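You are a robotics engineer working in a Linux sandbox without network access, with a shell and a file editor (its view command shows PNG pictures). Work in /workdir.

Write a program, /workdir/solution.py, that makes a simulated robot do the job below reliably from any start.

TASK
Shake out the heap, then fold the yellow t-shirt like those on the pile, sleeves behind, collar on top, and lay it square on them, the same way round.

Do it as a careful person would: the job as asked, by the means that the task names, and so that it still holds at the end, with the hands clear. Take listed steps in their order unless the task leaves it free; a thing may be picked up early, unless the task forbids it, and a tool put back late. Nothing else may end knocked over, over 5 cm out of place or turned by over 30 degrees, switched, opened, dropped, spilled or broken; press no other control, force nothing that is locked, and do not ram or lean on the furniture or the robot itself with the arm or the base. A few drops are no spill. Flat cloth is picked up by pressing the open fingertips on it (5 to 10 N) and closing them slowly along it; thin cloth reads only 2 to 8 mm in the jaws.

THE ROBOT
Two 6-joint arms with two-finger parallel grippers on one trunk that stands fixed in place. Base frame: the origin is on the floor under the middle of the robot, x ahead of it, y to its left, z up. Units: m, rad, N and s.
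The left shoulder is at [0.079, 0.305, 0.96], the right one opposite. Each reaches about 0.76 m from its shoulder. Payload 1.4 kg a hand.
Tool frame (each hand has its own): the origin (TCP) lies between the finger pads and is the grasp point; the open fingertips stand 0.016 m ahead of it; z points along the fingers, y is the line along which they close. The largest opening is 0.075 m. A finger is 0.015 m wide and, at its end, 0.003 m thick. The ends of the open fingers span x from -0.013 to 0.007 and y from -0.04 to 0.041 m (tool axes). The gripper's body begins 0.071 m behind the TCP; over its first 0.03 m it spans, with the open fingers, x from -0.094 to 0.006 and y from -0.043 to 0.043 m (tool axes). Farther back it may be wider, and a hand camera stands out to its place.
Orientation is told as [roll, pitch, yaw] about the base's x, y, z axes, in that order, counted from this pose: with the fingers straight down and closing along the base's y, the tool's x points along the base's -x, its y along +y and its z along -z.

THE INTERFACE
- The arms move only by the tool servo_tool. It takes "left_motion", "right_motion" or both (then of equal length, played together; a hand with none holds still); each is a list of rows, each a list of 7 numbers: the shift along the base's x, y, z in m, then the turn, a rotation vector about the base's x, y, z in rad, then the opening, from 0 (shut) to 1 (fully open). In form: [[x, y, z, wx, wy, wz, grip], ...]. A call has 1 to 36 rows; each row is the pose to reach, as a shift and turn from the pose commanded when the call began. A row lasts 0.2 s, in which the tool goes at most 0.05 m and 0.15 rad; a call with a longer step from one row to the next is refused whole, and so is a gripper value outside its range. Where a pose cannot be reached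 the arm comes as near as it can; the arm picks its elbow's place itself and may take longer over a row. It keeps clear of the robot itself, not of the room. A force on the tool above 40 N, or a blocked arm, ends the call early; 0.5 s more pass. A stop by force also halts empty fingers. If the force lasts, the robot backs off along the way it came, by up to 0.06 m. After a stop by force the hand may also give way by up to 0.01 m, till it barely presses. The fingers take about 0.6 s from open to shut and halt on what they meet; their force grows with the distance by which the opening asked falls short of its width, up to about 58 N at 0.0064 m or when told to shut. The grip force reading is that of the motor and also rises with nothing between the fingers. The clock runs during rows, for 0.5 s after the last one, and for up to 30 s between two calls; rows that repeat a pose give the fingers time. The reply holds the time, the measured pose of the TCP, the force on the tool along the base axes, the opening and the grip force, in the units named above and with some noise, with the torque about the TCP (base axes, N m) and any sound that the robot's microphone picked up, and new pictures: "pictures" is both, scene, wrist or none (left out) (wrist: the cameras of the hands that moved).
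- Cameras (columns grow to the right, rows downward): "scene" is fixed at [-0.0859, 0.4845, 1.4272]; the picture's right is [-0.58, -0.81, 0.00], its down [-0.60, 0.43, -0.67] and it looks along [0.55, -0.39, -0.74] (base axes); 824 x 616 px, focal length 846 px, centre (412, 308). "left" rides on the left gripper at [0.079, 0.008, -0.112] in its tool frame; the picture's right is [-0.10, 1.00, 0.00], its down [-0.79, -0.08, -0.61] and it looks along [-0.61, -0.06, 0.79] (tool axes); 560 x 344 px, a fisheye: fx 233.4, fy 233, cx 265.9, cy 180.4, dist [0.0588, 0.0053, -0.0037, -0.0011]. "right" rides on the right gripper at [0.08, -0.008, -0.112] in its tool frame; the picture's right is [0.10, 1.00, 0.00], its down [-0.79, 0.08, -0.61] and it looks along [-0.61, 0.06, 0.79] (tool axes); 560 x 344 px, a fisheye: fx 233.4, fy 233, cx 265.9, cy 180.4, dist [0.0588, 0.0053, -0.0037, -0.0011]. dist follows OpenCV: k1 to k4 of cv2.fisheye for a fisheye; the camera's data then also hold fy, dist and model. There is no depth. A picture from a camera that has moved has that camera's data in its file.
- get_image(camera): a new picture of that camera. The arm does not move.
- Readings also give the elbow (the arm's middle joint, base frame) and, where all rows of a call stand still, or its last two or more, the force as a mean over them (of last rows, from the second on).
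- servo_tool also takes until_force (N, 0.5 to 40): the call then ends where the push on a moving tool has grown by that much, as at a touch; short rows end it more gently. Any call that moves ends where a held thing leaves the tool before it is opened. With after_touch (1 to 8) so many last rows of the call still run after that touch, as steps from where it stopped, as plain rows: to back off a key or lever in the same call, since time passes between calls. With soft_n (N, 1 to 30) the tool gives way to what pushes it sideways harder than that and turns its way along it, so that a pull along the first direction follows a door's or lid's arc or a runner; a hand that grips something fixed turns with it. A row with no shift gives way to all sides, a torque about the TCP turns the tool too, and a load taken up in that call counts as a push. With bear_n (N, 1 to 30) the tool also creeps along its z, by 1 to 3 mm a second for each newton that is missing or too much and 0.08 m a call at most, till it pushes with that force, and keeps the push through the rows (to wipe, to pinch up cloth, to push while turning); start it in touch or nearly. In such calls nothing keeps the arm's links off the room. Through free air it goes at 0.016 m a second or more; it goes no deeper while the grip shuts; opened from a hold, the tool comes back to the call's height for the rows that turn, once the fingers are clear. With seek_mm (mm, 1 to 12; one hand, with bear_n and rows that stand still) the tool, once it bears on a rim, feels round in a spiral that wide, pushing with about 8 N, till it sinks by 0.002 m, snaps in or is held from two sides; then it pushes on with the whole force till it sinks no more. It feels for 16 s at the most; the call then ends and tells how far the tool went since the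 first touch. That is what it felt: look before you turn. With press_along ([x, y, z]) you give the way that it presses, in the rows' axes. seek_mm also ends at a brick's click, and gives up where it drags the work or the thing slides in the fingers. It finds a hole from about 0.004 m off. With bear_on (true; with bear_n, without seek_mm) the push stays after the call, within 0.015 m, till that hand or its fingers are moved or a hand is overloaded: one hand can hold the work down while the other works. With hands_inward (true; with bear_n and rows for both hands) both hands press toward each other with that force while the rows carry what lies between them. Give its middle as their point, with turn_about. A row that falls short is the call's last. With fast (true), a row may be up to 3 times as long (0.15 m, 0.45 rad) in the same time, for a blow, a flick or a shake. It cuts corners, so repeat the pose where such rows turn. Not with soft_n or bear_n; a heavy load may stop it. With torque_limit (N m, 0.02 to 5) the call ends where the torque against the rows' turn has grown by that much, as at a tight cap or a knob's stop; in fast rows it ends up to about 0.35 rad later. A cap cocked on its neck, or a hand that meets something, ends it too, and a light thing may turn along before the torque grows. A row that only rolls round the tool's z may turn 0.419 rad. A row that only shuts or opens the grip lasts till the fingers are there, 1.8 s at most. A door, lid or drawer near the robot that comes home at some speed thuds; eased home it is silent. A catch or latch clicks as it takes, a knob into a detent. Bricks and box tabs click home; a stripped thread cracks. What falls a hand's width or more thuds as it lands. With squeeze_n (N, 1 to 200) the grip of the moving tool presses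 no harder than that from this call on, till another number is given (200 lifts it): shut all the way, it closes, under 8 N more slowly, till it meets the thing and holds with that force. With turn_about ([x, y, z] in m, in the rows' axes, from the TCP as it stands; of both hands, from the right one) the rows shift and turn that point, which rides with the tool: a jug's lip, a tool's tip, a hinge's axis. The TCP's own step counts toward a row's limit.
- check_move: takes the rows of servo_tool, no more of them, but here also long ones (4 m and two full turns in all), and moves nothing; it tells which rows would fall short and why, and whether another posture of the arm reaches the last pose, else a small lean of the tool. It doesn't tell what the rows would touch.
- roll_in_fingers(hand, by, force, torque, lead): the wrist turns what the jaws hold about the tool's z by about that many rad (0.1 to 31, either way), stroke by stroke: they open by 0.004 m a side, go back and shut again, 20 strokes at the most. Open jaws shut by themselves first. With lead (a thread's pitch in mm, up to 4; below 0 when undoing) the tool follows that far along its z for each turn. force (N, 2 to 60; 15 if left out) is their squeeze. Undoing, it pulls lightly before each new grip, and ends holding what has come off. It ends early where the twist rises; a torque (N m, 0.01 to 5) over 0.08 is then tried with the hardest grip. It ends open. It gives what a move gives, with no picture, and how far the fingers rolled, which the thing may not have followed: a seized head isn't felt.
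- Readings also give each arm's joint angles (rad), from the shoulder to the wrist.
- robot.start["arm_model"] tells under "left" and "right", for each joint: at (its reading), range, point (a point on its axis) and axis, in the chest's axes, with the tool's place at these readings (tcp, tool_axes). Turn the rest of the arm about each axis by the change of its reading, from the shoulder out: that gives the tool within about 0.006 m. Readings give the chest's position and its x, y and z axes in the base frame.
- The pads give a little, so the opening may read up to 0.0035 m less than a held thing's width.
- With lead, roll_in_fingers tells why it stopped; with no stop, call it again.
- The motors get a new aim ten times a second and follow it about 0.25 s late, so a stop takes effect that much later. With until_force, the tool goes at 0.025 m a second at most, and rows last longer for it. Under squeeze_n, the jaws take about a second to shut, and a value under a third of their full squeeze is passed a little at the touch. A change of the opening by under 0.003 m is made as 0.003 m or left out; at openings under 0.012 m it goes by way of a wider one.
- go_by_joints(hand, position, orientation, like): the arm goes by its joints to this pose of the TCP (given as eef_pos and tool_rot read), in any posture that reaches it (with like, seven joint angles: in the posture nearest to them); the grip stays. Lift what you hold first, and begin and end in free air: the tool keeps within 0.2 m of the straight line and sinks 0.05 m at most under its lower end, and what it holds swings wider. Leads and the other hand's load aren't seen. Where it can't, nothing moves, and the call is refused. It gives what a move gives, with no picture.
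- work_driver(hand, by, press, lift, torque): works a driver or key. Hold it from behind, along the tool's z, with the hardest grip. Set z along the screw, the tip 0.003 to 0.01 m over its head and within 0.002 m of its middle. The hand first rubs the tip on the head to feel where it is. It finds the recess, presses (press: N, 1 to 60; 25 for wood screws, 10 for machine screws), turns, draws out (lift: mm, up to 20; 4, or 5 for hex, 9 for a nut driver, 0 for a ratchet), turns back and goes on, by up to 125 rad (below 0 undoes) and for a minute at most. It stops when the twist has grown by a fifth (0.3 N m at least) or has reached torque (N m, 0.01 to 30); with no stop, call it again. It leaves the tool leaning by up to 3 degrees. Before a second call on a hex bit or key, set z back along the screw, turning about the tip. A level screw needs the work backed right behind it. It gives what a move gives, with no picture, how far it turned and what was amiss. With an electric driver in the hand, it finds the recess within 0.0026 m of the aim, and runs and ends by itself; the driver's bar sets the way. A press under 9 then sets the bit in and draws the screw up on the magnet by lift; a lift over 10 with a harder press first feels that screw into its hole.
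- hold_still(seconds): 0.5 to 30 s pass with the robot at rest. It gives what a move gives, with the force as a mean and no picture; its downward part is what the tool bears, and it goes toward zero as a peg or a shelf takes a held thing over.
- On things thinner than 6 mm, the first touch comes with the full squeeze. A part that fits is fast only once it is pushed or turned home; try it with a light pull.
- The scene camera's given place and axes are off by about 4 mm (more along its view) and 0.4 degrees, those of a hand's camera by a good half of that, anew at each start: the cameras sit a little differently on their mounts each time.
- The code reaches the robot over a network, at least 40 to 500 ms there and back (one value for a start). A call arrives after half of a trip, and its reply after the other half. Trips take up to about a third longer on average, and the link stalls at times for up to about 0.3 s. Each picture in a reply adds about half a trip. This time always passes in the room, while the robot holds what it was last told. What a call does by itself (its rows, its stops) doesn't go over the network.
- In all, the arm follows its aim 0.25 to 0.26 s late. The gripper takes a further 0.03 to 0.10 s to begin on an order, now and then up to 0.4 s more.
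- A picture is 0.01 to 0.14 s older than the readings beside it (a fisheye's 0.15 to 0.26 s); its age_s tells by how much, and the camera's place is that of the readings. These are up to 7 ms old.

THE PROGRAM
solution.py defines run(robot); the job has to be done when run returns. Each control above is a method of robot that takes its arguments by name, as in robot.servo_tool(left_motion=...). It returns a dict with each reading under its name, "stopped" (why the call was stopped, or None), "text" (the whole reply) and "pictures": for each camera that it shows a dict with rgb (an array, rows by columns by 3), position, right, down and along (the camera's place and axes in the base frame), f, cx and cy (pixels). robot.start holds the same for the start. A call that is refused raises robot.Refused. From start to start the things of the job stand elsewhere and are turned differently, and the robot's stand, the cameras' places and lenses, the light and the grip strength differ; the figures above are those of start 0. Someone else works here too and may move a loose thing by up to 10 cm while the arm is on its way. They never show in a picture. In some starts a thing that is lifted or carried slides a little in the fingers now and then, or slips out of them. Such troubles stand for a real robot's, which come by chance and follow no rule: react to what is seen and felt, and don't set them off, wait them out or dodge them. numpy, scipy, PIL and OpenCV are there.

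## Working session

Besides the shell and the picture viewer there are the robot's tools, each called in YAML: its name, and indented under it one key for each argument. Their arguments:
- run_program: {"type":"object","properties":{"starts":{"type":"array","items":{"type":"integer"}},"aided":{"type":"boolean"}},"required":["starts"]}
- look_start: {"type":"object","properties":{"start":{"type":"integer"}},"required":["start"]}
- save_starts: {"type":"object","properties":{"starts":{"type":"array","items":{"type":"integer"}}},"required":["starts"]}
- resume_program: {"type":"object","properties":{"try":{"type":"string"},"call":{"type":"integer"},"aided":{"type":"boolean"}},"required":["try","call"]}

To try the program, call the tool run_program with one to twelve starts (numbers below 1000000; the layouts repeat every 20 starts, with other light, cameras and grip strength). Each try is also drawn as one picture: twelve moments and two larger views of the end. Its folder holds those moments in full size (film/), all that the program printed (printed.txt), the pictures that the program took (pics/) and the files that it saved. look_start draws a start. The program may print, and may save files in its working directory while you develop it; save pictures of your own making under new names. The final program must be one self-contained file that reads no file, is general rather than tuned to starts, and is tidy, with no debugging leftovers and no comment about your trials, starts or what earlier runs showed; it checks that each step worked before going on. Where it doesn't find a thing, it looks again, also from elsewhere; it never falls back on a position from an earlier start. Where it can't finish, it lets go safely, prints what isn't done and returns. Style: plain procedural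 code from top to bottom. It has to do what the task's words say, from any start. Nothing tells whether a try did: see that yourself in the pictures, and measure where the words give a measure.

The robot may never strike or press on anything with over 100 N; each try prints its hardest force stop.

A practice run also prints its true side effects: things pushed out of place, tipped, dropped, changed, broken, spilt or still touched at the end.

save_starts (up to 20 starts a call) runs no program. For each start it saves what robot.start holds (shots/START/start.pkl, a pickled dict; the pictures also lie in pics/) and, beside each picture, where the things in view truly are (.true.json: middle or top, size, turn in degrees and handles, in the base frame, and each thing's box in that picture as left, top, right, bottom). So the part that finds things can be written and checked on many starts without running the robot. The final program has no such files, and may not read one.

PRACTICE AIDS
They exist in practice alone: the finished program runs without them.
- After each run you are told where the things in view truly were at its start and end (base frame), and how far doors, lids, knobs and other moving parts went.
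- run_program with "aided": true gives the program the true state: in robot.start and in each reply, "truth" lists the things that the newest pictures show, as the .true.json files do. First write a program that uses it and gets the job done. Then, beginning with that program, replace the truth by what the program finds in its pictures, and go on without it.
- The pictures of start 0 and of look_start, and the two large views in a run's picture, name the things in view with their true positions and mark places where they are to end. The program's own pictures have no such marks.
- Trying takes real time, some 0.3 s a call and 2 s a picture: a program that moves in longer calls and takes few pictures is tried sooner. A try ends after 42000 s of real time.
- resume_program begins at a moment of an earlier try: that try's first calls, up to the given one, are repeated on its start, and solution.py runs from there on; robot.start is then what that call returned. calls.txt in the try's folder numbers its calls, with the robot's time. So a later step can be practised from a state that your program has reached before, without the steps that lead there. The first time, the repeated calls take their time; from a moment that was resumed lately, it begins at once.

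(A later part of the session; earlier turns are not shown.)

```bash
cd /workdir && cat dev/m4.py
```

```text
# ---------------------------------------------------------------- shaking out

def leans_for(grasps):
    """How the hands must lean toward each other to take the grasps without the arms meeting; or None."""
    for leans in (inward(grasps, lean) for lean in (0.15, 0.35, 0.55)):
        found = {h: stance(h, edge + 0.01 * heading(azimuth(h, edge)), way, 0.025, leans[h]) for h, (edge, way) in grasps.items()}
        if not all(found.values()):
            return None
        log("   room", leans, [clearance({h: lifted(h, pose[:2], rise) for h, pose in found.items()}) for rise in (0, 0.09)])  #DEV
        if all(clearance({h: lifted(h, pose[:2], rise) for h, pose in found.items()}) > 0.047 for rise in (0, 0.09)):
            return leans
    return None


def share_out(*pair):
    """Gives each of two grasps to the hand on its side; or None if the hands cannot take them."""
    grasps = dict(zip(HANDS, sorted(pair, key=lambda grasp: -grasp[0][1])))
    return grasps if leans_for(grasps) else None


def nearest(tips, xy):
    return min(tips, key=lambda tip: norm(tip[0] - xy))[:2]


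def lay_by_tip(view, tips, held, tried):
    """Hangs the shirt from one tip and draws it out in a strip, which has its farthest corner for its other end."""
    held = np.array(held if held else [view["outline"].mean(0)])

    def cost(tip):
        edge, _, blunt = tip
        awkward = abs(norm(edge - BASE["left"][:2]) - 0.38) > 0.17
        return blunt - 0.5 * norm(held - edge).min() + 0.2 * awkward + sum(norm(xy - edge) < 0.04 for xy in tried)

    grasp = next(((edge, way) for edge, way, _ in sorted(tips, key=cost) if stance("left", edge, way, 0.033)), None)
    if not grasp:
        raise Trouble("the shirt is out of reach")
    tried.append(grasp[0])
    pinch(view, {"left": grasp}, 0.033, doubt=0.02)
    tried.clear()
    way = lay({"left": np.array([0.42, 0.6, 1.34])}, {"left": np.array([0.42, 0.07])})
    held = [fingertips("left")[:2]]
    release(["left"], 0.015 * way)
    return held


def take_off_pile(view):
    """Lifts the shirt straight off the pile by its thickest part and lays it on the table."""
    depth = cv2.distanceTransform(view["patch"].astype(np.uint8), cv2.DIST_L2, 5)
    spot = GRID[np.unravel_index(depth.argmax(), depth.shape)]
    way = heading(azimuth("left", spot) - np.pi / 2)
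    pinch(view, {"left": (spot - 0.015 * way, way)}, doubt=1)
    snap("left", "pinched")  #DEV
    carry({"left": ([], lifted("left", measured("left"), 0.38))})
    snap("left", "towing")  #DEV
    way = lay({"left": np.array([0.42, 0.6, 1.34])}, {"left": np.array([0.42, 0.15])})
    held = [fingertips("left")[:2]]
    release(["left"], 0.015 * way)
    return held


def take_pair(view, grasps, ends, bite=0.022):
    """Pinches with both hands, their wrists set against the turn that they will make on the way to the ends."""
    turn = wrap(bearing(ends["left"] - ends["right"]) - bearing(grasps["left"][0] - grasps["right"][0]))
    rolls = {h: (azimuth(h, ends[h]) - azimuth(h, grasps[h][0]) - turn) / 2 for h in HANDS}
    pinch(view, grasps, bite, leans_for(grasps), rolls)
    return norm(fingertips("left") - fingertips("right"))


def lay_by_pair(view, grasps, end):
    """Hangs the shirt from two tips and lays it away from the robot, so that what hung down lies near."""
    top, end = np.array([0.26, 0.3, 1.21]), np.array(end)
    span = min(take_pair(view, grasps, both(end, 1.31, 0.45), 0.028) - 0.005, 0.46)
    way = lay(both(top, 1.31, span), both(end, 1.31, span))
    held = [fingertips(h)[:2] for h in HANDS]
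    release(HANDS, 0.015 * way)
    return held


def lay_by_hem(view, grasps):
    """Hangs the shirt from its hem and lays it flat toward the robot."""
    top, end, span = np.array([0.659, 0.139, 1.23]), np.array([0.276, 0.296]), SHIRT_WIDTH - 0.035
    span = min(take_pair(view, grasps, both(end, 1.18, span)) + 0.04, span)
    way = lay(both(top, 1.18, span), both(end, 1.18, span), 0.032)
    held = [fingertips(h)[:2] for h in HANDS]
    release(HANDS, 0.015 * way)
    return held


def change_hands(view, grasps):
    """Lays the hem down so that each hand can take the corner that the other one had."""
    top, end, span = np.array([0.33, 0.43, 1.2]), np.array([0.39, 0.3]), SHIRT_WIDTH - 0.035
    span = min(take_pair(view, grasps, both(end, 1.05, span)) + 0.02, span)
    way = lay(both(top, 1.1, span), both(end, 1.05, span))
    pivot = fingertips("right")[:2]
    release(["right"], 0.015 * way)
    play(parking())
    arc = [at(pivot + (span - 0.01) * heading(a), TABLE_Z + 0.035) for a in np.linspace(1.05, -0.8, 7)[1:]]
    carry({"left": (arc[:-1], pose_at("left", arc[-1], turned_yaw("left", arc[-1], -1.85)))}, 0.035)
    held = [pivot, fingertips("left")[:2]]
    release(["left"], 0.015 * unit(arc[-1] - arc[-2])[:2])
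    return held


def edge_near(view, xy, way):
    """A grasp on the edge that lies just behind xy."""
    u, w = local(view["outline"], (xy - 0.02 * way, way)).T
    return view["outline"][np.argmin(np.hypot(2 * u, w))], way


def lies_flat(view, frame, tries):
    patch = view["patch"]
    body = share(patch, frame, (-0.14, 0.14), (0.008, 0.36))
    corner = min(share(patch, frame, (s * 0.125, s * 0.145), (0.005, 0.025)) for s in (1, -1))
    length = min(ends_at(view, frame, s * 0.075)[1] for s in (1, -1))
    sleeve = min(share(patch, frame, (s * 0.165, s * 0.215), (0.22, 0.42)) for s in (1, -1))
    log("FLAT? body %.3f corner %.2f length %.3f sleeve %.2f" % (body, corner, length, sleeve), frame)  #DEV
    return body > 0.99 and corner > 0.7 and length > SHIRT_LENGTH - 0.03 and sleeve > (0.08 if tries < 3 else 0.02)


def choose_pair(tips, held, last):
    """Grasps at the two ends of a strip; or at the point that hung lowest and the held tip farthest from it."""
    if last == "tip":
        far = max(tips, key=lambda tip: norm(tip[0] - held[0]))[:2]
        near = nearest(tips, held[0])
        log("   strip", norm(far[0] - near[0]))  #DEV
        return share_out(far, near) if norm(far[0] - near[0]) > 0.43 else None
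    depths = [abs(local(tip[0], (held[0], unit(held[1] - held[0])))[0]) for tip in tips]
    peak = tips[np.argmax(depths)][:2]
    far = nearest(tips, max(held, key=lambda xy: norm(xy - peak[0])))
    log("   peak", max(depths), peak, far)  #DEV
    return share_out(peak, far) if max(depths) > 0.17 else None


def shake_out():
    """Lifts, shakes and lays the shirt until it lies flat on its front, hem near. Gives the view and the hem's frame."""
    moves, held, tried = [], [], []
    for _ in range(25):
        if S["reply"]["t"] > S["limit"]: raise SystemError("time cap")  #DEV
        last, hems = moves[-1] if moves else None, sum(move not in ("tip", "pair") for move in moves)
        try:
            view = overview("after_%s" % last, TABLE_Z + (0.004 if last == "hem" else 0.008))
            if S["pile"] and off_pile(view["outline"], S["pile"]).min() < 0.01:
                held, moves = take_off_pile(overview("onpile", PILE_Z, spin_for(S["pile"][0]))), []
                continue
            tips = find_tips(view)
            hem = find_hem(view, tips, [np.mean(held, 0)] if last in ("hem", "change") else [])
            printed = print_of(view, view["yellow"])[1]
            log("STATE", last, "hem", hem, "print", printed)  #DEV
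            grasps, move = None, "hem"
            if hem:
                frame, width = hem
                squared = square_up(view, frame, (1, -1))
                if last == "hem" and printed < 0.0003 and lies_flat(view, squared, hems):
                    return view, squared
                corners = [(world([u, ends_at(view, frame, u)[0]], frame), frame[1])
                           for u in (width / 2 - 0.02, 0.02 - width / 2)]
                grasps = share_out(*corners) if hems < 5 else None
                if grasps and last != "change" and (printed > 0.002) != (grasps["right"] is corners[0]):
                    move = "change"
            if not grasps and last == "change":
                grasps = share_out(*(edge_near(view, xy, left_of(unit(held[1] - held[0]))) for xy in held))
            if not grasps and (moves[-2:] == ["tip", "tip"] or last == "pair" and moves.count("pair") < 4):
                grasps, move = choose_pair(tips, held, last), "pair"
            if not grasps:
                move, moves = "tip", moves if last == "tip" else []
                if hem and any(stance("left", *corner, 0.033) for corner in corners):
                    tips, moves = [(*corner, 0) for corner in corners], ["tip"]
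            log("MOVE", move)  #DEV
            if move == "tip":
                held = lay_by_tip(view, tips, held, tried)
            elif move == "pair":
                held = lay_by_pair(view, grasps, (0.55, 0.187) if last == "tip" else (0.6, 0.21))
            else:
                held = lay_by_hem(view, grasps) if move == "hem" else change_hands(view, grasps)
            moves.append(move)
        except Trouble as trouble:
            print("While shaking out:", trouble)
            log("TROUBLE", trouble)  #DEV
            let_go()
            moves += ["failed"] * 2
    raise Trouble("the shirt would not lie flat")


# ---------------------------------------------------------------- folding

def fold_in(view, frame, side, point, to_along, crease):
    """Turns a point of the shirt's edge over onto its back, so that the side comes to the width of the pile."""
    way = -side * left_of(frame[1])
    bite = pinch(view, {"left": (world(point, frame), way)})
    move = max(2 * (abs(point[0]) - bite - crease), 0.04) * way + (to_along - point[1]) * frame[1]
    steps = [(norm(move) * (1 - math.cos(a)) / 2, 0.4 * norm(move) * math.sin(a) + 0.016 * a / np.pi)
             for a in np.linspace(0, np.pi, 7)[1:]]
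    turn_over(["left"], unit(move), steps, 0.6, 0.03)
    release(["left"], 0.01 * way)


def fold_side(view, frame, side):
    """Folds one side onto the back: the hem's corner, the sleeve, then whatever still sticks out."""
    flat = (view, frame)
    level = np.clip(outermost(view, frame, side, (0.22, 0.44))[1], 0.29, 0.35)
    tucks = 0
    for _ in range(7):
        corner, sleeve, widest = (outermost(view, frame, side, along) for along in ((0.012, 0.035), (0.2, 0.44), (0.02, 0.44)))
        log("WIDTHS", side, np.array([side * outermost(view, frame, side, (w - 0.01, w + 0.01))[0] for w in (0.025, 0.1, 0.2, 0.3, 0.37)]), "corner", corner, "sleeve", sleeve, "widest", widest)  #DEV
        if side * corner[0] > 0.125:
            point, to_along, crease = np.array([corner[0], 0.028]), 0.043, 0.0945 - 0.0025 * side
            log("MOVE corner", side, point)  #DEV
        elif side * sleeve[0] > 0.15:
            point, to_along, crease = sleeve, level + 0.01, 0.0785
            log("MOVE sleeve", side, point)  #DEV
        elif side * widest[0] > (0.107 if tucks < 2 else 0.12):
            to_along, crease, tucks = np.clip(widest[1], 0.03, 0.37), 0.076, tucks + 1
            point = outermost(view, frame, side, (to_along - 0.005, to_along + 0.005))
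            log("MOVE tuck", side, point)  #DEV
        else:
            return view, frame
        try:
            fold_in(view, frame, side, point, to_along, crease)
        except Trouble as trouble:
            print("While folding a side:", trouble)
            log("TROUBLE", trouble)  #DEV
            let_go()
        view = overview("side")
        frame = follow(*flat, view, side)
        S["frame"] = frame  #DEV
    raise Trouble("a side would not stay folded")


def near_sides(view, frame):
    """How far the narrow shirt reaches to the left and to the right at its near end."""
    start = ends_at(view, frame, 0)[0]
    return np.array([outermost(view, frame, s, (start, start + 0.05))[0] for s in (1, -1)])


def near_corners(view, frame):
    """Grasps for both hands at the near end of the narrow shirt."""
    sides = near_sides(view, frame)
    half = np.clip((sides[0] - sides[1]) / 2 - 0.02, 0.068, 0.08)
    return {h: (world([u, ends_at(view, frame, u)[0]], frame), frame[1])
            for h, u in zip(HANDS, sides.mean() + np.array([half, -half]))}


def fold_in_half(view, frame):
    """Folds the hem onto the shoulders. Lifting it first draws the shirt nearer."""
    log("MOVE half")  #DEV
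    hem, shoulders = (world([np.mean([outermost(view, frame, s, (w - 0.03, w + 0.03))[0] for s in (1, -1)]), w], frame)
                      for w in (0.03, 0.35))
    log("AXIS", local(hem, frame), local(shoulders, frame))  #DEV
    frame = (hem - 0.03 * frame[1], unit(shoulders - hem))
    length = np.mean([np.ptp(ends_at(view, frame, u)) for u in (0.06, -0.06)])
    far = 0.304 + 1.2 * np.clip(length - 0.42, -0.02, 0.02)
    log("LENGTH", length, far)  #DEV
    corners = near_corners(view, frame)
    pinch(view, corners, 0.026, inward(corners, 0.3))
    steps = [(part * far, height) for part, height in ((0, 0.18), (0.32, 0.175), (0.65, 0.15), (0.87, 0.085), (1, 0.025))]
    turn_over(HANDS, frame[1], steps, 0.3, 0.04)
    release(HANDS, 0.01 * frame[1])
    view = overview("half", TABLE_Z + 0.015)
    places = local(view["outline"], frame)
    size = np.ptp(places, axis=0)
    log("HALF", size, places.min(0), places.max(0))  #DEV
    if np.any(np.abs(size - [FOLDED_WIDTH, FOLDED_LENGTH]) > 0.06):
        raise Trouble("the fold came out askew")
    return view, (world(places.min(0) + [size[0] / 2, 0], frame), frame[1])


def turn_face_up(view, frame):
    """Lifts the folded shirt by its fold and lays it down on its other side."""
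    log("MOVE flip")  #DEV
    corners = near_corners(view, frame)
    pinch(view, corners, 0.03, inward(corners, 0.3), doubt=0.02)
    now = {h: measured(h) for h in HANDS}
    across = (now["left"][0] - now["right"][0])[:2]
    up, down = {}, {}
    for h, side in zip(HANDS, (1, -1)):
        yaw = split(now[h][1])[0] + bearing(left_of(RUNWAY[1])) - bearing(across)
        lean = -0.3 * side * left_of(RUNWAY[1])
        top, *via, end = (at(world([side * (norm(across) / 2 + 0.002), along], RUNWAY), z)
                          for along, z in ((0, 0.985), (0.09, 0.915), (0.21, 0.805), (0.258, 0.772)))
        up[h] = ([now[h][0] + at(0.05 * frame[1], 0.13), now[h][0] + at(0.03 * frame[1], 0.23)], pose_at(h, top, yaw, lean))
        down[h] = (via, pose_at(h, end, yaw, lean - 0.4 * RUNWAY[1]))
    carry(up, 0.04)
    carry(down, 0.03)
    release(HANDS, 0.01 * RUNWAY[1], 0.03, 0.035 * RUNWAY[1])


# ---------------------------------------------------------------- stacking

def pile_in(cam):
    return find_folded(read_view([cam], PILE_Z - 0.01), "pale")


def find_pile():
    """Finds the pile from above, then measures its place from close by. Gives the picture from above."""
    for spin in (1.7, 2.1, 1.3, 0.9, 1.7):
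        cam = look(spin, "pile")
        pile = pile_in(cam)
        if pile and abs(spin - spin_for(pile[0])) > 0.3:
            cam = look(spin_for(pile[0]), "pile")
            pile = pile_in(cam)
        if not pile:
            continue
        hover = pose_at("left", at(pile[0] - 0.04 * pile[1], PILE_Z + 0.08), bearing(pile[1]) + np.pi / 2)
        if bearing(pile[1]) > 0.79:
            hover = blade_poses([np.array([*world([0.05, 0], pile), PILE_Z + 0.06, bearing(pile[1]), 0.2])])[0]
        play({"left": swing("left", hover, 0.1)}, rest=2)
        close = colours(from_above(picture("left", "pileclose"), PILE_Z - 0.008))
        score, S["pile"] = fit_folded((close["pale"] | close["blue"]) * 1.0 - close["wood"], [pile], 0.04)
        log("PILE", pile, "close", S["pile"], score, "true", S.get("true pile"))  #DEV
        if score > 0.3:
            return cam
    raise Trouble("the pile is not to be seen")


def tow_path(start, way, pile, trail):
    """The fingers' path and the shirt's heading that bring it round to lie straight before the pile's collar.

    The shirt follows like a trailer with its axle trail behind the fingers.
    """
    count, first = 70, bearing(way)
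    last = first + 2 + wrap(bearing(-pile[1]) - first - 2)
    goal = world([0, FOLDED_LENGTH / 2 + 0.07], pile)

    def unroll(x):
        angles = np.interp(np.linspace(0, 1, count), np.linspace(0, 1, len(x)), [first, *x[1:]])
        ways = heading(angles)
        return start + (np.cumsum(ways, 0) - way) * x[0] / (count - 1) + trail * (ways - way), angles

    def faults(x):
        path, angles = unroll(x)
        flank = [path + ahead * heading(angles) + 0.1 * left_of(heading(angles)) for ahead in (0.03, -0.06, -0.15)]
        return np.concatenate([
            200 * (path[-1] - goal), [x[0], 10 * (angles[-1] - last)],
            0.15 * np.diff(angles) / math.sqrt(x[0] / count),
            40 * np.maximum(norm(path - BASE["left"][:2]) - 0.63, 0),
            20 * np.maximum(0.02 - off_pile(np.vstack(flank), pile), 0)])

    guess = [1.3 * norm(goal - start) + 0.1, *np.linspace(first, last, 16)[1:]]
    return unroll(least_squares(faults, guess, bounds=([0.02] + [-np.inf] * 15, np.inf)).x)


def tow(way, pile):
    """Draws the held shirt flat over the table until it lies before the pile's collar."""
    carry({"left": ([], lifted("left", measured("left"), 0.022))}, 0.012)
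    path, angles = tow_path(fingertips("left")[:2], way, pile, 0.11 if holds("left", 0.0051) else 0.135)
    poses, extra = [S["origin"]["left"]], np.zeros(2)
    yaws = split(poses[0][1])[0] + angles - angles[0]
    for xy, yaw, lean in list(zip(path, yaws, -TOW_LEAN * left_of(heading(angles))))[1:]:
        p, R = pose_at("left", at(xy, TABLE_Z + 0.038), yaw, lean + 0.7 * extra)
        poses.append((p - 0.016 * (UP + R[:, 2]), R))
        extra = split(R)[1] - lean
    move_held(into_rows({"left": poses}, 0, 0.035), rest=1)


def set_down(pile, length):
    """Draws the shirt steeply up the pile's edge, so that it does not drag the pile along, and lowers it about its tail.

    length is how far the tail lies behind the fingers.
    """
    arc = [(length - slack) * heading(angle) for slack, angle in ((0.06, 0.8), (0.014, 0.76), (0.011, 0.56), (0.006, 0.35), (-0.002, 0.15))]
    R = posed(split(measured("left")[1])[0], TOW_LEAN * left_of(pile[1]))
    places = [at(world([0, FOLDED_LENGTH / 2 - gone], pile), PILE_Z + height) - 0.016 * R[:, 2]
              for gone, height in [(-0.035, 0.055), (0, 0.073), *arc]]
    while not allowed("left", places[-1], R) and norm(places[-1] - places[-2]) > 0.02:
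        places[-1] = places[-1] + 0.002 * at(pile[1], 0.5)
    while S.get("film") and len(places) > 3:  #DEV
        carry({"left": ([], pose_at("left", places.pop(0), *split(R), slack=0))}, 0.03); snap("left", "towing")  #DEV
    carry({"left": (places[:-1], pose_at("left", places[-1], *split(R), slack=0))}, 0.03)
    snap("left", "laid")  #DEV
    release(["left"], opening=0.025, sweep=-0.025 * pile[1] * allowed("left", places[-1] - at(0.03 * pile[1], 0), R))


def goal_on_pile():
    """The pile's frame, moved a little if the shirt's corner would come to lie against the beam."""
    gap = world([-FOLDED_WIDTH / 2, -FOLDED_LENGTH / 2], S["pile"])[1] - BEAM[1][1]
    return S["pile"][0] + [0, np.clip(0.01 - gap, 0, 0.008)], S["pile"][1]


def tow_on_pile(view, folded):
    log("MOVE towon")  #DEV
    goal, length = goal_on_pile(), np.ptp(local(view["outline"], folded)[:, 1])
    bite = take_fold(view, folded, 0, 0.052, -TOW_LEAN)
    snap("left", "pinched")  #DEV
    tow(-folded[1], goal)
    snap("left", "towing")  #DEV
    set_down(goal, (FOLDED_LENGTH + length) / 2 + 0.011 - bite)
    snap("left", "released")  #DEV
    pat(goal, length)


def launch_path(start, way):
    """The fingers' path and the shirt's heading that bring it round to the launch place.

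    The shirt follows like a trailer with its axle 0.135 behind the fingers.
    """
    count, first = 60, bearing(way)
    last = first + 2 + wrap(bearing(-LAUNCH[1]) - first - 2)

    def unroll(x):
        angles = np.interp(np.linspace(0, 1, count), np.linspace(0, 1, len(x)), [first, *x[1:]])
        ways = heading(angles)
        return start + (np.cumsum(ways, 0) - way) * x[0] / (count - 1) + 0.135 * (ways - way), angles

    def faults(x):
        path, angles = unroll(x)
        return np.concatenate([200 * (path[-1] - LAUNCH[0]), [x[0], 10 * (angles[-1] - last)],
                               0.15 * np.diff(angles) / math.sqrt(x[0] / count),
                               40 * np.maximum(norm(path - BASE["left"][:2]) - 0.6, 0)])

    guess = [1.3 * norm(LAUNCH[0] - start) + 0.1, *np.linspace(first, last, 12)[1:]]
    return unroll(least_squares(faults, guess, bounds=([0.02] + [-np.inf] * 11, np.inf)).x)


def take_fold(view, folded, offset, bite, lean):
    """Pinches the fold so far to the right of its middle, the fingers leaning to the right."""
    across = np.mean(near_sides(view, folded)) - offset
    edge, way = world([across, ends_at(view, folded, across)[0]], folded), folded[1]
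    roll = wrap(bearing(way) + np.pi / 2 - azimuth("left", edge))
    return pinch(view, {"left": (edge, way)}, bite, {"left": -lean * left_of(way)}, {"left": roll}, doubt=0.02)


def turn_round(view, folded):
    """Draws the folded shirt flat over the table to the launch place, where its collar points away from the robot."""
    log("MOVE tow")  #DEV
    take_fold(view, folded, 0, 0.03, -0.2)
    carry({"left": ([], lifted("left", measured("left"), 0.022))}, 0.012)
    path, angles = launch_path(fingertips("left")[:2], -folded[1])
    poses, extra = [S["origin"]["left"]], np.zeros(2)
    yaws = split(poses[0][1])[0] + angles - angles[0]
    for xy, yaw, lean in list(zip(path, yaws, -0.3 * left_of(heading(angles))))[1:]:
        p, R = pose_at("left", at(xy, TABLE_Z + 0.038), yaw, lean + 0.7 * extra)
        poses.append((p - 0.016 * (UP + R[:, 2]), R))
        extra = split(R)[1] - lean
    move_held(into_rows({"left": poses}, 0, 0.035), rest=1)
    release(["left"], opening=0.025, sweep=-0.025 * LAUNCH[1])


def blade_poses(keys):
    """Poses that hold the fold level along the fingers' slanted edges, as nearly as the arm allows.

    A key is the fingertips' place, the bearing of the collar and how far the fingers lean toward it.
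    """
    def pose(key, change):
        way = heading(key[3])
        R = rot(at(-(key[4] + change[1]) * left_of(way), 0)) @ posed(key[3] + np.pi / 2, (change[0] - BLADE_LEAN) * left_of(way))
        return key[:3] - 0.016 * R[:, 2], R

    options = sorted(itertools.product(np.arange(0, 0.7, 0.03), np.arange(-0.6, 0.21, 0.1)), key=lambda c: 2 * c[0] + abs(c[1]))
    changes = [next((c for c in options if allowed("left", *pose(key, c), slack=0.01)), None) for key in keys]
    if None in changes:
        raise Trouble("the pile is out of reach")
    return [pose(*pair) for pair in zip(keys, gaussian_filter1d(np.array(changes), 1.5, axis=0, mode="nearest"))]


def lay_on_pile(view, folded):
    """Lifts the shirt by its fold, sets its collar on the pile's collar and lowers it about that end."""
    log("MOVE lay")  #DEV
    goal = goal_on_pile()
    length = np.ptp(local(view["outline"], folded)[:, 1])
    hang = length + 0.005 - take_fold(view, folded, BLADE_OFFSET, 0.052, BLADE_LEAN)
    snap("left", "pinched")  #DEV
    up = [[*fingertips("left") + at(gone * folded[1], rise), bearing(folded[1]), lean]
          for gone, rise, lean in ((0, 0, 0.09), (0.02, 0.1, 0.1), (0.04, 0.16, 0.2), (0.07, 0.24, 0.3))]
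    down = [[*world([-BLADE_OFFSET, length / 2 - part * hang * math.cos(angle)], goal),
             PILE_Z + part * hang * math.sin(angle), bearing(goal[1]), 0.4]
            for part, angle in ((1.15, 1.62), (1, 1.57), (0.93, 1.15), (0.93, 0.75), (0.97, 0.4), (1, 0.15))]
    for keys in map(np.array, (up, up[-1:] + down[:1], down)):
        steps = np.vstack([np.linspace(a, b, math.ceil(norm(b[:3] - a[:3]) / 0.012) + 1)[1:] for a, b in zip(keys, keys[1:])])
        move_held(into_rows({"left": [S["origin"]["left"]] + blade_poses(steps)}, 0, 0.026), rest=1)
        snap("left", "towing")  #DEV
    release(["left"], opening=0.025, sweep=-0.02 * goal[1])
    snap("left", "released")  #DEV
    pat(goal, length)


def pat(frame, length):
    """Presses the fold flat where the fingers have curled it up."""
    rows, pose = [], S["origin"]["left"]
    for across in (0, -0.055, 0.055):
        low = pose_at("left", at(world([across, 0.025 - length / 2], frame), PILE_Z + 0.026), bearing(frame[1]) + np.pi / 2)
        high = lifted("left", low, 0.06)
        rows += line(pose, high, 0.33) + line(high, low, 0.33, 0.015) + line(low, high, 0.33, 0.03)
        pose = high
    play({"left": rows})


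def misfit(view, pile):
    """The worst of the ways in which the shirt fails to match the pile, as a part of what is tolerable."""
    folded = find_folded(view, "yellow", bearing(pile[1]) + np.arange(-0.5, 0.51, 0.1))
    if not folded:
        return np.inf
    halves = np.repeat([FOLDED_WIDTH, FOLDED_LENGTH], 2) / 2
    usual, most = reaches(view, folded)
    sizes = ((usual + most) / 2 - 0.003 - halves).reshape(2, 2).sum(1)
    edges = np.mean(reaches(view, pile), 0) - 0.003 - halves
    turn = wrap(bearing(folded[1]) - bearing(pile[1]))
    centring = local(print_of(view, view["yellow"])[0], folded)[0]
    log("FINAL sizes", sizes, "edges", edges, "out", most - usual, "turn %.2f print %.3f" % (turn, centring), S.get("truth"), S.get("true pile"))  #DEV
    return np.abs([*sizes / 0.021, *edges / 0.021, *(most - usual) / 0.017, turn / 0.15, centring / 0.02]).max()


def stack(leeway):
    """Turns the folded shirt round, lays it on the pile and checks how it lies there."""
    collar, spin = np.pi - 0.3, 0.0
    above = find_pile()
    for _ in range(4):
        view = overview("flipped", TABLE_Z + 0.015, spin)
        folded = find_folded(view, "yellow", collar + np.arange(-1, 1.01, 0.1))
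        if not folded:
            raise Trouble("the folded shirt does not show its front")
        log("CHECK", *reaches(view, folded))  #DEV
        if bearing(S["pile"][1]) < 0.79:
            tow_on_pile(view, folded)
            break
        if folded[1] @ LAUNCH[1] > 0.85 and norm(local(folded[0], LAUNCH) - [0, 0.09]) < 0.08:
            lay_on_pile(view, folded)
            break
        try:
            turn_round(view, folded)
        except Trouble as trouble:
            print("While turning the shirt round:", trouble)
            log("TROUBLE", trouble)  #DEV
            let_go()
        collar, spin = split(measured("left")[1])[0] - np.pi / 2, 0.6
    else:
        raise Trouble("the folded shirt would not turn round")
    pile = pile_in(above)
    worst = misfit(overview("flipped", PILE_Z + 0.015, spin_for(pile[0])), pile)
    log("MISFIT %.2f" % worst)  #DEV
    if worst > leeway and S["reply"]["t"] < 340:
        raise Trouble("the shirt does not lie neatly on the pile")


def run(robot):
    S.update(robot=robot, reply=robot.start, grip={h: 1.0 for h in HANDS}, pile=None,
             weight=np.eye(3) / 0.05 ** 2, evidence=np.zeros(3))
    S["origin"] = {h: measured(h) for h in HANDS}
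    S["limit"] = 410  #DEV
    for leeway in (1.0, 1.1, 1.2):
        try:
            view, frame = shake_out()
            for side in (1, -1):
                view, frame = fold_side(view, frame, side)
            turn_face_up(*fold_in_half(view, frame))
            stack(leeway)
            return
        except Trouble as trouble:
            print("Starting over:", trouble)
            log("TROUBLE", trouble)  #DEV
            let_go()
        except Exception as e:  #DEV
            import traceback  #DEV
            log(traceback.format_exc())  #DEV
            print(repr(e))  #DEV
            return  #DEV
    print("The shirt is not folded and stacked.")
```

run_program:
  starts: [62,47,59,52,49,45,44,50,54,55,57,58]
  aided: true

```text
start 62: the program ran to its end; ended at 439 s after 234 calls; force stops 0; side effects: none; picture: runs/042_start62/film.png
truly, at the start (base frame, m): yellow t-shirt middle [0.328, 0.35, 0.767], its own corners (two of the hem, then the upper outer ends) [[0.383, 0.334, 0.742], [0.359, 0.414, 0.742], [0.332, 0.448, 0.741], [0.371, 0.269, 0.741]], the middle of its top edge [0.229, 0.383, 0.749], 20% lying open; folded white t-shirt middle [0.011, 0.572, 0.771], turned -47.0 degrees; folded blue t-shirt middle [0.017, 0.58, 0.75], turned -50.0 degrees
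truly, at the end (base frame, m): yellow t-shirt middle [0.442, 0.232, 0.753], its own corners (two of the hem, then the upper outer ends) [[0.519, -0.011, 0.747], [0.313, 0.127, 0.753], [0.317, 0.313, 0.741], [0.608, 0.317, 0.769]], the middle of its top edge [0.427, 0.334, 0.742], 56% lying open
Starting over: the shirt slipped out of the fingers
SystemError('time cap')

start 47: the program ran to its end; ended at 434 s after 213 calls; force stops 0; side effects: none; picture: runs/042_start47/film.png
truly, at the start (base frame, m): yellow t-shirt middle [0.326, 0.366, 0.767], its own corners (two of the hem, then the upper outer ends) [[0.362, 0.411, 0.742], [0.279, 0.419, 0.742], [0.237, 0.408, 0.741], [0.417, 0.376, 0.741]], the middle of its top edge [0.258, 0.288, 0.749], 20% lying open; folded white t-shirt middle [0.07, 0.641, 0.771], turned -58.0 degrees; folded blue t-shirt middle [0.078, 0.647, 0.75], turned -60.0 degrees
truly, at the end (base frame, m): yellow t-shirt middle [0.431, 0.301, 0.754], its own corners (two of the hem, then the upper outer ends) [[0.462, 0.531, 0.749], [0.428, 0.384, 0.746], [0.448, 0.041, 0.752], [0.349, 0.442, 0.742]], the middle of its top edge [0.329, 0.212, 0.742], 45% lying open
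While shaking out: the shirt slipped out of the fingers
While letting go: a move was stopped: stopped in row 8 (left hand): the held thing left the tool; the commanded pose is now the measured one
While shaking out: the shirt slipped out of the fingers
While letting go: a move was stopped: stopped in row 15 (left hand): the held thing left the tool; the commanded pose is now the measured one
SystemError('time cap')

start 59: the program ran to its end; ended at 432 s after 177 calls; force stops 0; side effects: none; picture: runs/042_start59/film.png
truly, at the start (base frame, m): yellow t-shirt middle [0.301, 0.362, 0.767], its own corners (two of the hem, then the upper outer ends) [[0.244, 0.369, 0.742], [0.281, 0.294, 0.742], [0.313, 0.265, 0.741], [0.244, 0.434, 0.741]], the middle of its top edge [0.404, 0.346, 0.749], 20% lying open; folded white t-shirt middle [0.042, 0.565, 0.771], turned -75.0 degrees; folded blue t-shirt middle [0.046, 0.573, 0.75], turned -78.0 degrees
truly, at the end (base frame, m): yellow t-shirt middle [0.026, 0.578, 0.796], its own corners (two of the hem, then the upper outer ends) [[0.071, 0.623, 0.789], [0.092, 0.517, 0.798], [0.099, 0.617, 0.803], [0.1, 0.609, 0.791]], the middle of its top edge [0.146, 0.599, 0.783], 29% lying open

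start 52: the program ran to its end; ended at 441 s after 196 calls; force stops 0; side effects: none; picture: runs/042_start52/film.png
truly, at the start (base frame, m): yellow t-shirt middle [0.313, 0.342, 0.767], its own corners (two of the hem, then the upper outer ends) [[0.319, 0.285, 0.742], [0.383, 0.338, 0.742], [0.405, 0.375, 0.741], [0.254, 0.272, 0.741]], the middle of its top edge [0.306, 0.446, 0.749], 20% lying open
truly, at the end (base frame, m): yellow t-shirt middle [0.424, 0.319, 0.753], its own corners (two of the hem, then the upper outer ends) [[0.465, 0.563, 0.742], [0.428, 0.351, 0.741], [0.456, 0.074, 0.763], [0.375, 0.499, 0.741]], the middle of its top edge [0.32, 0.255, 0.742], 47% lying open
While shaking out: an arm fell short of its goal
SystemError('time cap')

start 49: the program ran to its end; ended at 633 s after 311 calls; force stops 0; side effects: none; picture: runs/042_start49/film.png
truly, at the start (base frame, m): yellow t-shirt middle [0.33, 0.357, 0.767], its own corners (two of the hem, then the upper outer ends) [[0.386, 0.367, 0.742], [0.328, 0.427, 0.742], [0.289, 0.446, 0.741], [0.405, 0.305, 0.741]], the middle of its top edge [0.226, 0.341, 0.749], 20% lying open; folded white t-shirt middle [0.035, 0.639, 0.771], turned -63.0 degrees; folded blue t-shirt middle [0.041, 0.647, 0.75], turned -66.0 degrees
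truly, at the end (base frame, m): yellow t-shirt middle [0.036, 0.642, 0.794], its own corners (two of the hem, then the upper outer ends) [[0.109, 0.747, 0.785], [0.172, 0.596, 0.77], [0.043, 0.682, 0.812], [0.069, 0.666, 0.793]], the middle of its top edge [0.137, 0.675, 0.79], 30% lying open

start 45: the program ran to its end; ended at 434 s after 206 calls; force stops 0; side effects: none; picture: runs/042_start45/film.png
truly, at the start (base frame, m): yellow t-shirt middle [0.315, 0.372, 0.767], its own corners (two of the hem, then the upper outer ends) [[0.305, 0.428, 0.742], [0.244, 0.371, 0.742], [0.226, 0.332, 0.741], [0.368, 0.447, 0.741]], the middle of its top edge [0.33, 0.269, 0.749], 21% lying open
truly, at the end (base frame, m): yellow t-shirt middle [0.452, 0.236, 0.752], its own corners (two of the hem, then the upper outer ends) [[0.516, 0.006, 0.754], [0.321, 0.216, 0.755], [0.286, 0.34, 0.742], [0.618, 0.327, 0.761]], the middle of its top edge [0.459, 0.287, 0.742], 54% lying open
While shaking out: a move was stopped: stopped in row 8 (right hand): the held thing left the tool; the commanded pose is now the measured one
SystemError('time cap')

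start 44: the program ran to its end; ended at 444 s after 226 calls; force stops 0; side effects: none; picture: runs/042_start44/film.png
truly, at the start (base frame, m): yellow t-shirt middle [0.31, 0.371, 0.767], its own corners (two of the hem, then the upper outer ends) [[0.28, 0.42, 0.742], [0.244, 0.345, 0.742], [0.241, 0.302, 0.741], [0.333, 0.46, 0.741]], the middle of its top edge [0.36, 0.28, 0.749], 20% lying open; folded white t-shirt middle [0.089, 0.601, 0.771], turned -22.0 degrees; folded blue t-shirt middle [0.09, 0.611, 0.75], turned -24.0 degrees
truly, at the end (base frame, m): yellow t-shirt middle [0.079, 0.578, 0.799], its own corners (two of the hem, then the upper outer ends) [[0.075, 0.672, 0.785], [0.138, 0.61, 0.791], [0.128, 0.592, 0.802], [0.086, 0.626, 0.79]], the middle of its top edge [0.152, 0.693, 0.783], 29% lying open
While shaking out: an arm fell short of its goal

start 50: the program ran to its end; ended at 517 s after 239 calls; force stops 0; side effects: none; picture: runs/042_start50/film.png
truly, at the start (base frame, m): yellow t-shirt middle [0.326, 0.348, 0.767], its own corners (two of the hem, then the upper outer ends) [[0.378, 0.322, 0.742], [0.368, 0.405, 0.742], [0.347, 0.444, 0.741], [0.355, 0.261, 0.741]], the middle of its top edge [0.234, 0.397, 0.749], 20% lying open; folded white t-shirt middle [0.048, 0.572, 0.771], turned -40.0 degrees; folded blue t-shirt middle [0.05, 0.586, 0.75], turned -42.0 degrees
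truly, at the end (base frame, m): yellow t-shirt middle [0.048, 0.581, 0.797], its own corners (two of the hem, then the upper outer ends) [[0.065, 0.713, 0.787], [0.144, 0.599, 0.786], [0.105, 0.587, 0.787], [0.053, 0.637, 0.795]], the middle of its top edge [0.139, 0.644, 0.781], 27% lying open
While shaking out: an arm fell short of its goal
While shaking out: an arm fell short of its goal

start 54: the program ran to its end; ended at 436 s after 214 calls; force stops 0; side effects: none; picture: runs/042_start54/film.png
truly, at the start (base frame, m): yellow t-shirt middle [0.301, 0.351, 0.767], its own corners (two of the hem, then the upper outer ends) [[0.254, 0.319, 0.742], [0.331, 0.287, 0.742], [0.374, 0.287, 0.741], [0.211, 0.369, 0.741]], the middle of its top edge [0.389, 0.407, 0.749], 20% lying open
truly, at the end (base frame, m): yellow t-shirt middle [0.481, 0.21, 0.747], its own corners (two of the hem, then the upper outer ends) [[0.316, 0.399, 0.745], [0.231, 0.181, 0.742], [0.519, 0.046, 0.741], [0.632, 0.319, 0.748]], the middle of its top edge [0.666, 0.157, 0.742], 80% lying open; folded white t-shirt middle [0.045, 0.658, 0.771], turned -22.0 degrees; folded blue t-shirt middle [0.045, 0.669, 0.75], turned -25.0 degrees
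While shaking out: an arm fell short of its goal
While shaking out: an arm fell short of its goal
While shaking out: an arm fell short of its goal
SystemError('time cap')

start 55: the program ran to its end; ended at 480 s after 240 calls; force stops 0; side effects: none; picture: runs/042_start55/film.png
truly, at the start (base frame, m): yellow t-shirt middle [0.305, 0.368, 0.767], its own corners (two of the hem, then the upper outer ends) [[0.26, 0.403, 0.742], [0.253, 0.32, 0.742], [0.266, 0.278, 0.741], [0.293, 0.459, 0.741]], the middle of its top edge [0.386, 0.302, 0.749], 20% lying open
truly, at the end (base frame, m): yellow t-shirt middle [0.031, 0.656, 0.795], its own corners (two of the hem, then the upper outer ends) [[0.053, 0.721, 0.788], [0.091, 0.705, 0.791], [0.04, 0.701, 0.811], [0.075, 0.717, 0.8]], the middle of its top edge [0.092, 0.753, 0.78], 30% lying open

start 57: the program ran to its end; ended at 422 s after 212 calls; force stops 0; side effects: none; picture: runs/042_start57/film.png
truly, at the start (base frame, m): yellow t-shirt middle [0.302, 0.35, 0.767], its own corners (two of the hem, then the upper outer ends) [[0.258, 0.313, 0.742], [0.338, 0.289, 0.742], [0.381, 0.293, 0.741], [0.21, 0.358, 0.741]], the middle of its top edge [0.383, 0.415, 0.749], 20% lying open; folded white t-shirt middle [0.049, 0.563, 0.771], turned -23.0 degrees; folded blue t-shirt middle [0.049, 0.574, 0.75], turned -26.0 degrees
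truly, at the end (base frame, m): yellow t-shirt middle [0.453, 0.222, 0.746], its own corners (two of the hem, then the upper outer ends) [[0.634, 0.432, 0.742], [0.372, 0.284, 0.744], [0.489, -0.034, 0.756], [0.313, 0.399, 0.745]], the middle of its top edge [0.317, 0.136, 0.742], 62% lying open
Starting over: the shirt does not lie neatly on the pile
SystemError('time cap')

start 58: the program ran to its end; ended at 509 s after 248 calls; force stops 0; side effects: none; picture: runs/042_start58/film.png
truly, at the start (base frame, m): yellow t-shirt middle [0.317, 0.342, 0.767], its own corners (two of the hem, then the upper outer ends) [[0.337, 0.289, 0.742], [0.386, 0.356, 0.742], [0.398, 0.398, 0.741], [0.278, 0.259, 0.741]], the middle of its top edge [0.284, 0.441, 0.749], 20% lying open; folded white t-shirt middle [0.032, 0.614, 0.771], turned -32.0 degrees; folded blue t-shirt middle [0.031, 0.63, 0.75], turned -35.0 degrees
truly, at the end (base frame, m): yellow t-shirt middle [0.023, 0.626, 0.795], its own corners (two of the hem, then the upper outer ends) [[0.034, 0.738, 0.787], [0.118, 0.691, 0.786], [0.056, 0.684, 0.789], [-0.011, 0.666, 0.79]], the middle of its top edge [0.086, 0.71, 0.786], 27% lying open
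While shaking out: the shirt slipped out of the fingers
```

```bash
cd /workdir && for s in 62 47 59 52 49 45 44 50 54 55 57 58; do echo "=== $s"; grep -E "MOVE|TROUBLE|FLAT|HALF|CHECK|FINAL|MISFIT" runs/042_start$s/log.txt | cut -c1-170 | sed 's/{.*//' ; done
```

```text
=== 62
MOVE tip
MOVE tip
MOVE pair
MOVE pair
MOVE hem
MOVE change
MOVE hem
FLAT? body 1.000 corner 1.00 length 0.400 sleeve 0.19 (array([0.271, 0.306]), array([ 0.93 , -0.369]))
MOVE corner 1 [0.154 0.028]
MOVE sleeve 1 [0.238 0.305]
MOVE corner -1 [-0.156  0.028]
MOVE sleeve -1 [-0.196  0.334]
MOVE half
TROUBLE the shirt slipped out of the fingers
MOVE tip
MOVE tip
MOVE pair
MOVE pair
MOVE hem
MOVE change
=== 47
MOVE tip
MOVE tip
MOVE tip
MOVE pair
MOVE pair
MOVE hem
TROUBLE the shirt slipped out of the fingers
MOVE tip
MOVE tip
MOVE pair
MOVE pair
MOVE hem
FLAT? body 0.950 corner 1.00 length 0.381 sleeve 0.00 (array([0.266, 0.314]), array([ 0.924, -0.382]))
MOVE hem
FLAT? body 0.906 corner 0.86 length 0.354 sleeve 0.00 (array([0.261, 0.286]), array([ 0.878, -0.479]))
MOVE hem
FLAT? body 0.927 corner 1.00 length 0.379 sleeve 0.00 (array([0.267, 0.298]), array([ 0.902, -0.431]))
MOVE hem
TROUBLE the shirt slipped out of the fingers
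MOVE tip
MOVE tip
=== 59
MOVE tip
MOVE tip
MOVE pair
MOVE pair
MOVE hem
MOVE change
MOVE hem
FLAT? body 1.000 corner 1.00 length 0.411 sleeve 0.19 (array([0.261, 0.314]), array([ 0.939, -0.343]))
MOVE corner 1 [0.156 0.028]
MOVE sleeve 1 [0.197 0.339]
MOVE corner -1 [-0.156  0.028]
MOVE sleeve -1 [-0.196  0.34 ]
MOVE half
HALF [0.186 0.223] [-0.093  0.152] [0.093 0.375]
MOVE flip
CHECK [0.085 0.084 0.116 0.113] [0.091 0.094 0.123 0.12 ]
MOVE towon
FINAL sizes [-0.007  0.005] edges [ 0.009 -0.015  0.002  0.002] out [0.003 0.012 0.01  0.003] turn 0.07 print 0.003 
MISFIT 0.71
=== 52
MOVE tip
MOVE tip
MOVE pair
MOVE pair
MOVE pair
MOVE pair
MOVE tip
MOVE tip
MOVE pair
MOVE pair
MOVE hem
MOVE change
MOVE hem
TROUBLE an arm fell short of its goal
MOVE tip
=== 49
MOVE tip
MOVE tip
MOVE pair
MOVE pair
MOVE hem
MOVE change
MOVE hem
MOVE tip
MOVE tip
MOVE pair
MOVE pair
MOVE hem
MOVE change
MOVE hem
FLAT? body 0.996 corner 0.90 length 0.407 sleeve 0.26 (array([0.252, 0.313]), array([ 0.922, -0.386]))
MOVE corner 1 [0.16  0.028]
MOVE sleeve 1 [0.231 0.31 ]
MOVE tuck 1 [0.124 0.065]
MOVE tuck 1 [0.109 0.277]
MOVE corner -1 [-0.153  0.028]
MOVE corner -1 [-0.152  0.028]
MOVE sleeve -1 [-0.201  0.329]
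MOVE half
HALF [0.205 0.242] [-0.101  0.161] [0.104 0.404]
MOVE flip
CHECK [0.098 0.101 0.105 0.108] [0.105 0.117 0.112 0.112]
MOVE towon
FINAL sizes [ 0.033 -0.014] edges [ 0.013  0.019  0.004 -0.017] out [0.012 0.013 0.005 0.004] turn -0.03 print -0.005 
MISFIT 1.57
=== 45
MOVE tip
MOVE tip
MOVE pair
MOVE tip
MOVE tip
MOVE pair
MOVE pair
TROUBLE a move was stopped: stopped in row 8 (right hand): the held thing left the tool; the commanded pose is now the measured one
MOVE tip
MOVE tip
MOVE pair
MOVE pair
MOVE pair
MOVE pair
MOVE hem
MOVE change
=== 44
MOVE tip
MOVE tip
MOVE pair
MOVE pair
TROUBLE an arm fell short of its goal
MOVE tip
MOVE tip
MOVE pair
MOVE hem
MOVE change
MOVE hem
FLAT? body 1.000 corner 1.00 length 0.409 sleeve 0.17 (array([0.267, 0.308]), array([ 0.949, -0.314]))
MOVE corner 1 [0.162 0.028]
MOVE sleeve 1 [0.188 0.305]
MOVE corner -1 [-0.156  0.028]
MOVE sleeve -1 [-0.191  0.356]
MOVE half
HALF [0.184 0.228] [-0.095  0.145] [0.089 0.373]
MOVE flip
CHECK [0.088 0.087 0.117 0.115] [0.093 0.091 0.122 0.124]
MOVE tow
CHECK [0.087 0.088 0.116 0.113] [0.093 0.09  0.121 0.12 ]
MOVE lay
FINAL sizes [-0.009  0.008] edges [-0.007 -0.     0.003  0.007] out [0.003 0.005 0.006 0.004] turn -0.07 print -0.005 
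MISFIT 0.49
=== 50
MOVE tip
MOVE tip
MOVE pair
MOVE pair
MOVE pair
MOVE hem
MOVE change
TROUBLE an arm fell short of its goal
MOVE change
TROUBLE an arm fell short of its goal
MOVE tip
MOVE pair
MOVE pair
MOVE hem
FLAT? body 1.000 corner 1.00 length 0.413 sleeve 0.17 (array([0.273, 0.307]), array([ 0.926, -0.378]))
MOVE corner 1 [0.15  0.028]
MOVE sleeve 1 [0.182 0.307]
MOVE corner -1 [-0.151  0.028]
MOVE sleeve -1 [-0.186  0.303]
MOVE half
HALF [0.175 0.214] [-0.089  0.151] [0.086 0.366]
MOVE flip
CHECK [0.09  0.093 0.104 0.114] [0.099 0.106 0.113 0.117]
MOVE tow
CHECK [0.094 0.092 0.111 0.105] [0.102 0.1   0.119 0.108]
MOVE lay
FINAL sizes [-0.014 -0.02 ] edges [-0.003 -0.009  0.015 -0.032] out [0.007 0.007 0.008 0.006] turn -0.08 print -0.008 
MISFIT 1.53
=== 54
MOVE tip
MOVE tip
MOVE pair
MOVE pair
MOVE hem
FLAT? body 0.928 corner 0.06 length 0.381 sleeve 0.00 (array([0.263, 0.333]), array([ 0.885, -0.465]))
MOVE hem
FLAT? body 0.991 corner 1.00 length 0.380 sleeve 0.00 (array([0.281, 0.31 ]), array([ 0.95 , -0.313]))
MOVE hem
FLAT? body 0.984 corner 1.00 length 0.383 sleeve 0.00 (array([0.269, 0.313]), array([ 0.913, -0.409]))
MOVE hem
TROUBLE an arm fell short of its goal
MOVE tip
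MOVE pair
MOVE hem
MOVE change
MOVE hem
TROUBLE an arm fell short of its goal
MOVE hem
TROUBLE an arm fell short of its goal
MOVE tip
MOVE pair
MOVE hem
MOVE hem
=== 55
MOVE tip
MOVE tip
MOVE pair
MOVE tip
MOVE tip
MOVE pair
MOVE hem
MOVE change
MOVE hem
FLAT? body 0.980 corner 0.36 length 0.384 sleeve 0.00 (array([0.283, 0.316]), array([ 0.889, -0.459]))
MOVE hem
FLAT? body 0.999 corner 0.97 length 0.395 sleeve 0.00 (array([0.28 , 0.302]), array([ 0.955, -0.296]))
MOVE hem
FLAT? body 1.000 corner 1.00 length 0.399 sleeve 0.09 (array([0.267, 0.298]), array([ 0.94 , -0.341]))
MOVE corner 1 [0.155 0.028]
MOVE sleeve 1 [0.191 0.292]
MOVE corner -1 [-0.155  0.028]
MOVE sleeve -1 [-0.194  0.343]
MOVE half
HALF [0.193 0.215] [-0.105  0.15 ] [0.089 0.365]
MOVE flip
CHECK [0.092 0.096 0.112 0.113] [0.102 0.101 0.12  0.117]
MOVE tow
CHECK [0.094 0.094 0.109 0.112] [0.104 0.101 0.116 0.114]
MOVE lay
FINAL sizes [ 0.013 -0.01 ] edges [-0.002  0.014  0.009 -0.016] out [0.008 0.008 0.005 0.004] turn -0.07 print 0.001 
MISFIT 0.74
=== 57
MOVE tip
MOVE tip
MOVE pair
MOVE pair
MOVE hem
FLAT? body 1.000 corner 1.00 length 0.421 sleeve 0.37 (array([0.27 , 0.301]), array([ 0.945, -0.326]))
MOVE corner 1 [0.159 0.028]
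MOVE sleeve 1 [0.203 0.314]
MOVE corner -1 [-0.162  0.028]
MOVE sleeve -1 [-0.199  0.334]
MOVE half
HALF [0.179 0.217] [-0.087  0.145] [0.092 0.362]
MOVE flip
CHECK [0.089 0.089 0.108 0.112] [0.097 0.098 0.118 0.113]
MOVE tow
CHECK [0.09  0.09  0.107 0.108] [0.099 0.1   0.118 0.111]
MOVE lay
FINAL sizes [-0.009 -0.016] edges [ 0.003 -0.016  0.017 -0.033] out [0.003 0.009 0.012 0.001] turn 0.04 print -0.012 
MISFIT 1.55
TROUBLE the shirt does not lie neatly on the pile
MOVE tip
MOVE tip
MOVE pair
=== 58
MOVE tip
MOVE tip
MOVE pair
MOVE pair
MOVE pair
MOVE pair
TROUBLE the shirt slipped out of the fingers
MOVE tip
MOVE tip
MOVE pair
MOVE pair
MOVE hem
FLAT? body 1.000 corner 1.00 length 0.431 sleeve 0.31 (array([0.273, 0.314]), array([ 0.894, -0.448]))
MOVE corner 1 [0.161 0.028]
MOVE sleeve 1 [0.217 0.336]
MOVE corner -1 [-0.163  0.028]
MOVE sleeve -1 [-0.19   0.295]
MOVE half
HALF [0.187 0.216] [-0.087  0.162] [0.1   0.379]
MOVE flip
CHECK [0.093 0.084 0.112 0.113] [0.095 0.116 0.123 0.117]
MOVE tow
CHECK [0.089 0.085 0.111 0.112] [0.097 0.119 0.12  0.115]
MOVE lay
FINAL sizes [-0.004 -0.011] edges [ 0.009 -0.014  0.006 -0.015] out [0.005 0.01  0.012 0.002] turn 0.06 print -0.007 
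MISFIT 0.72
```

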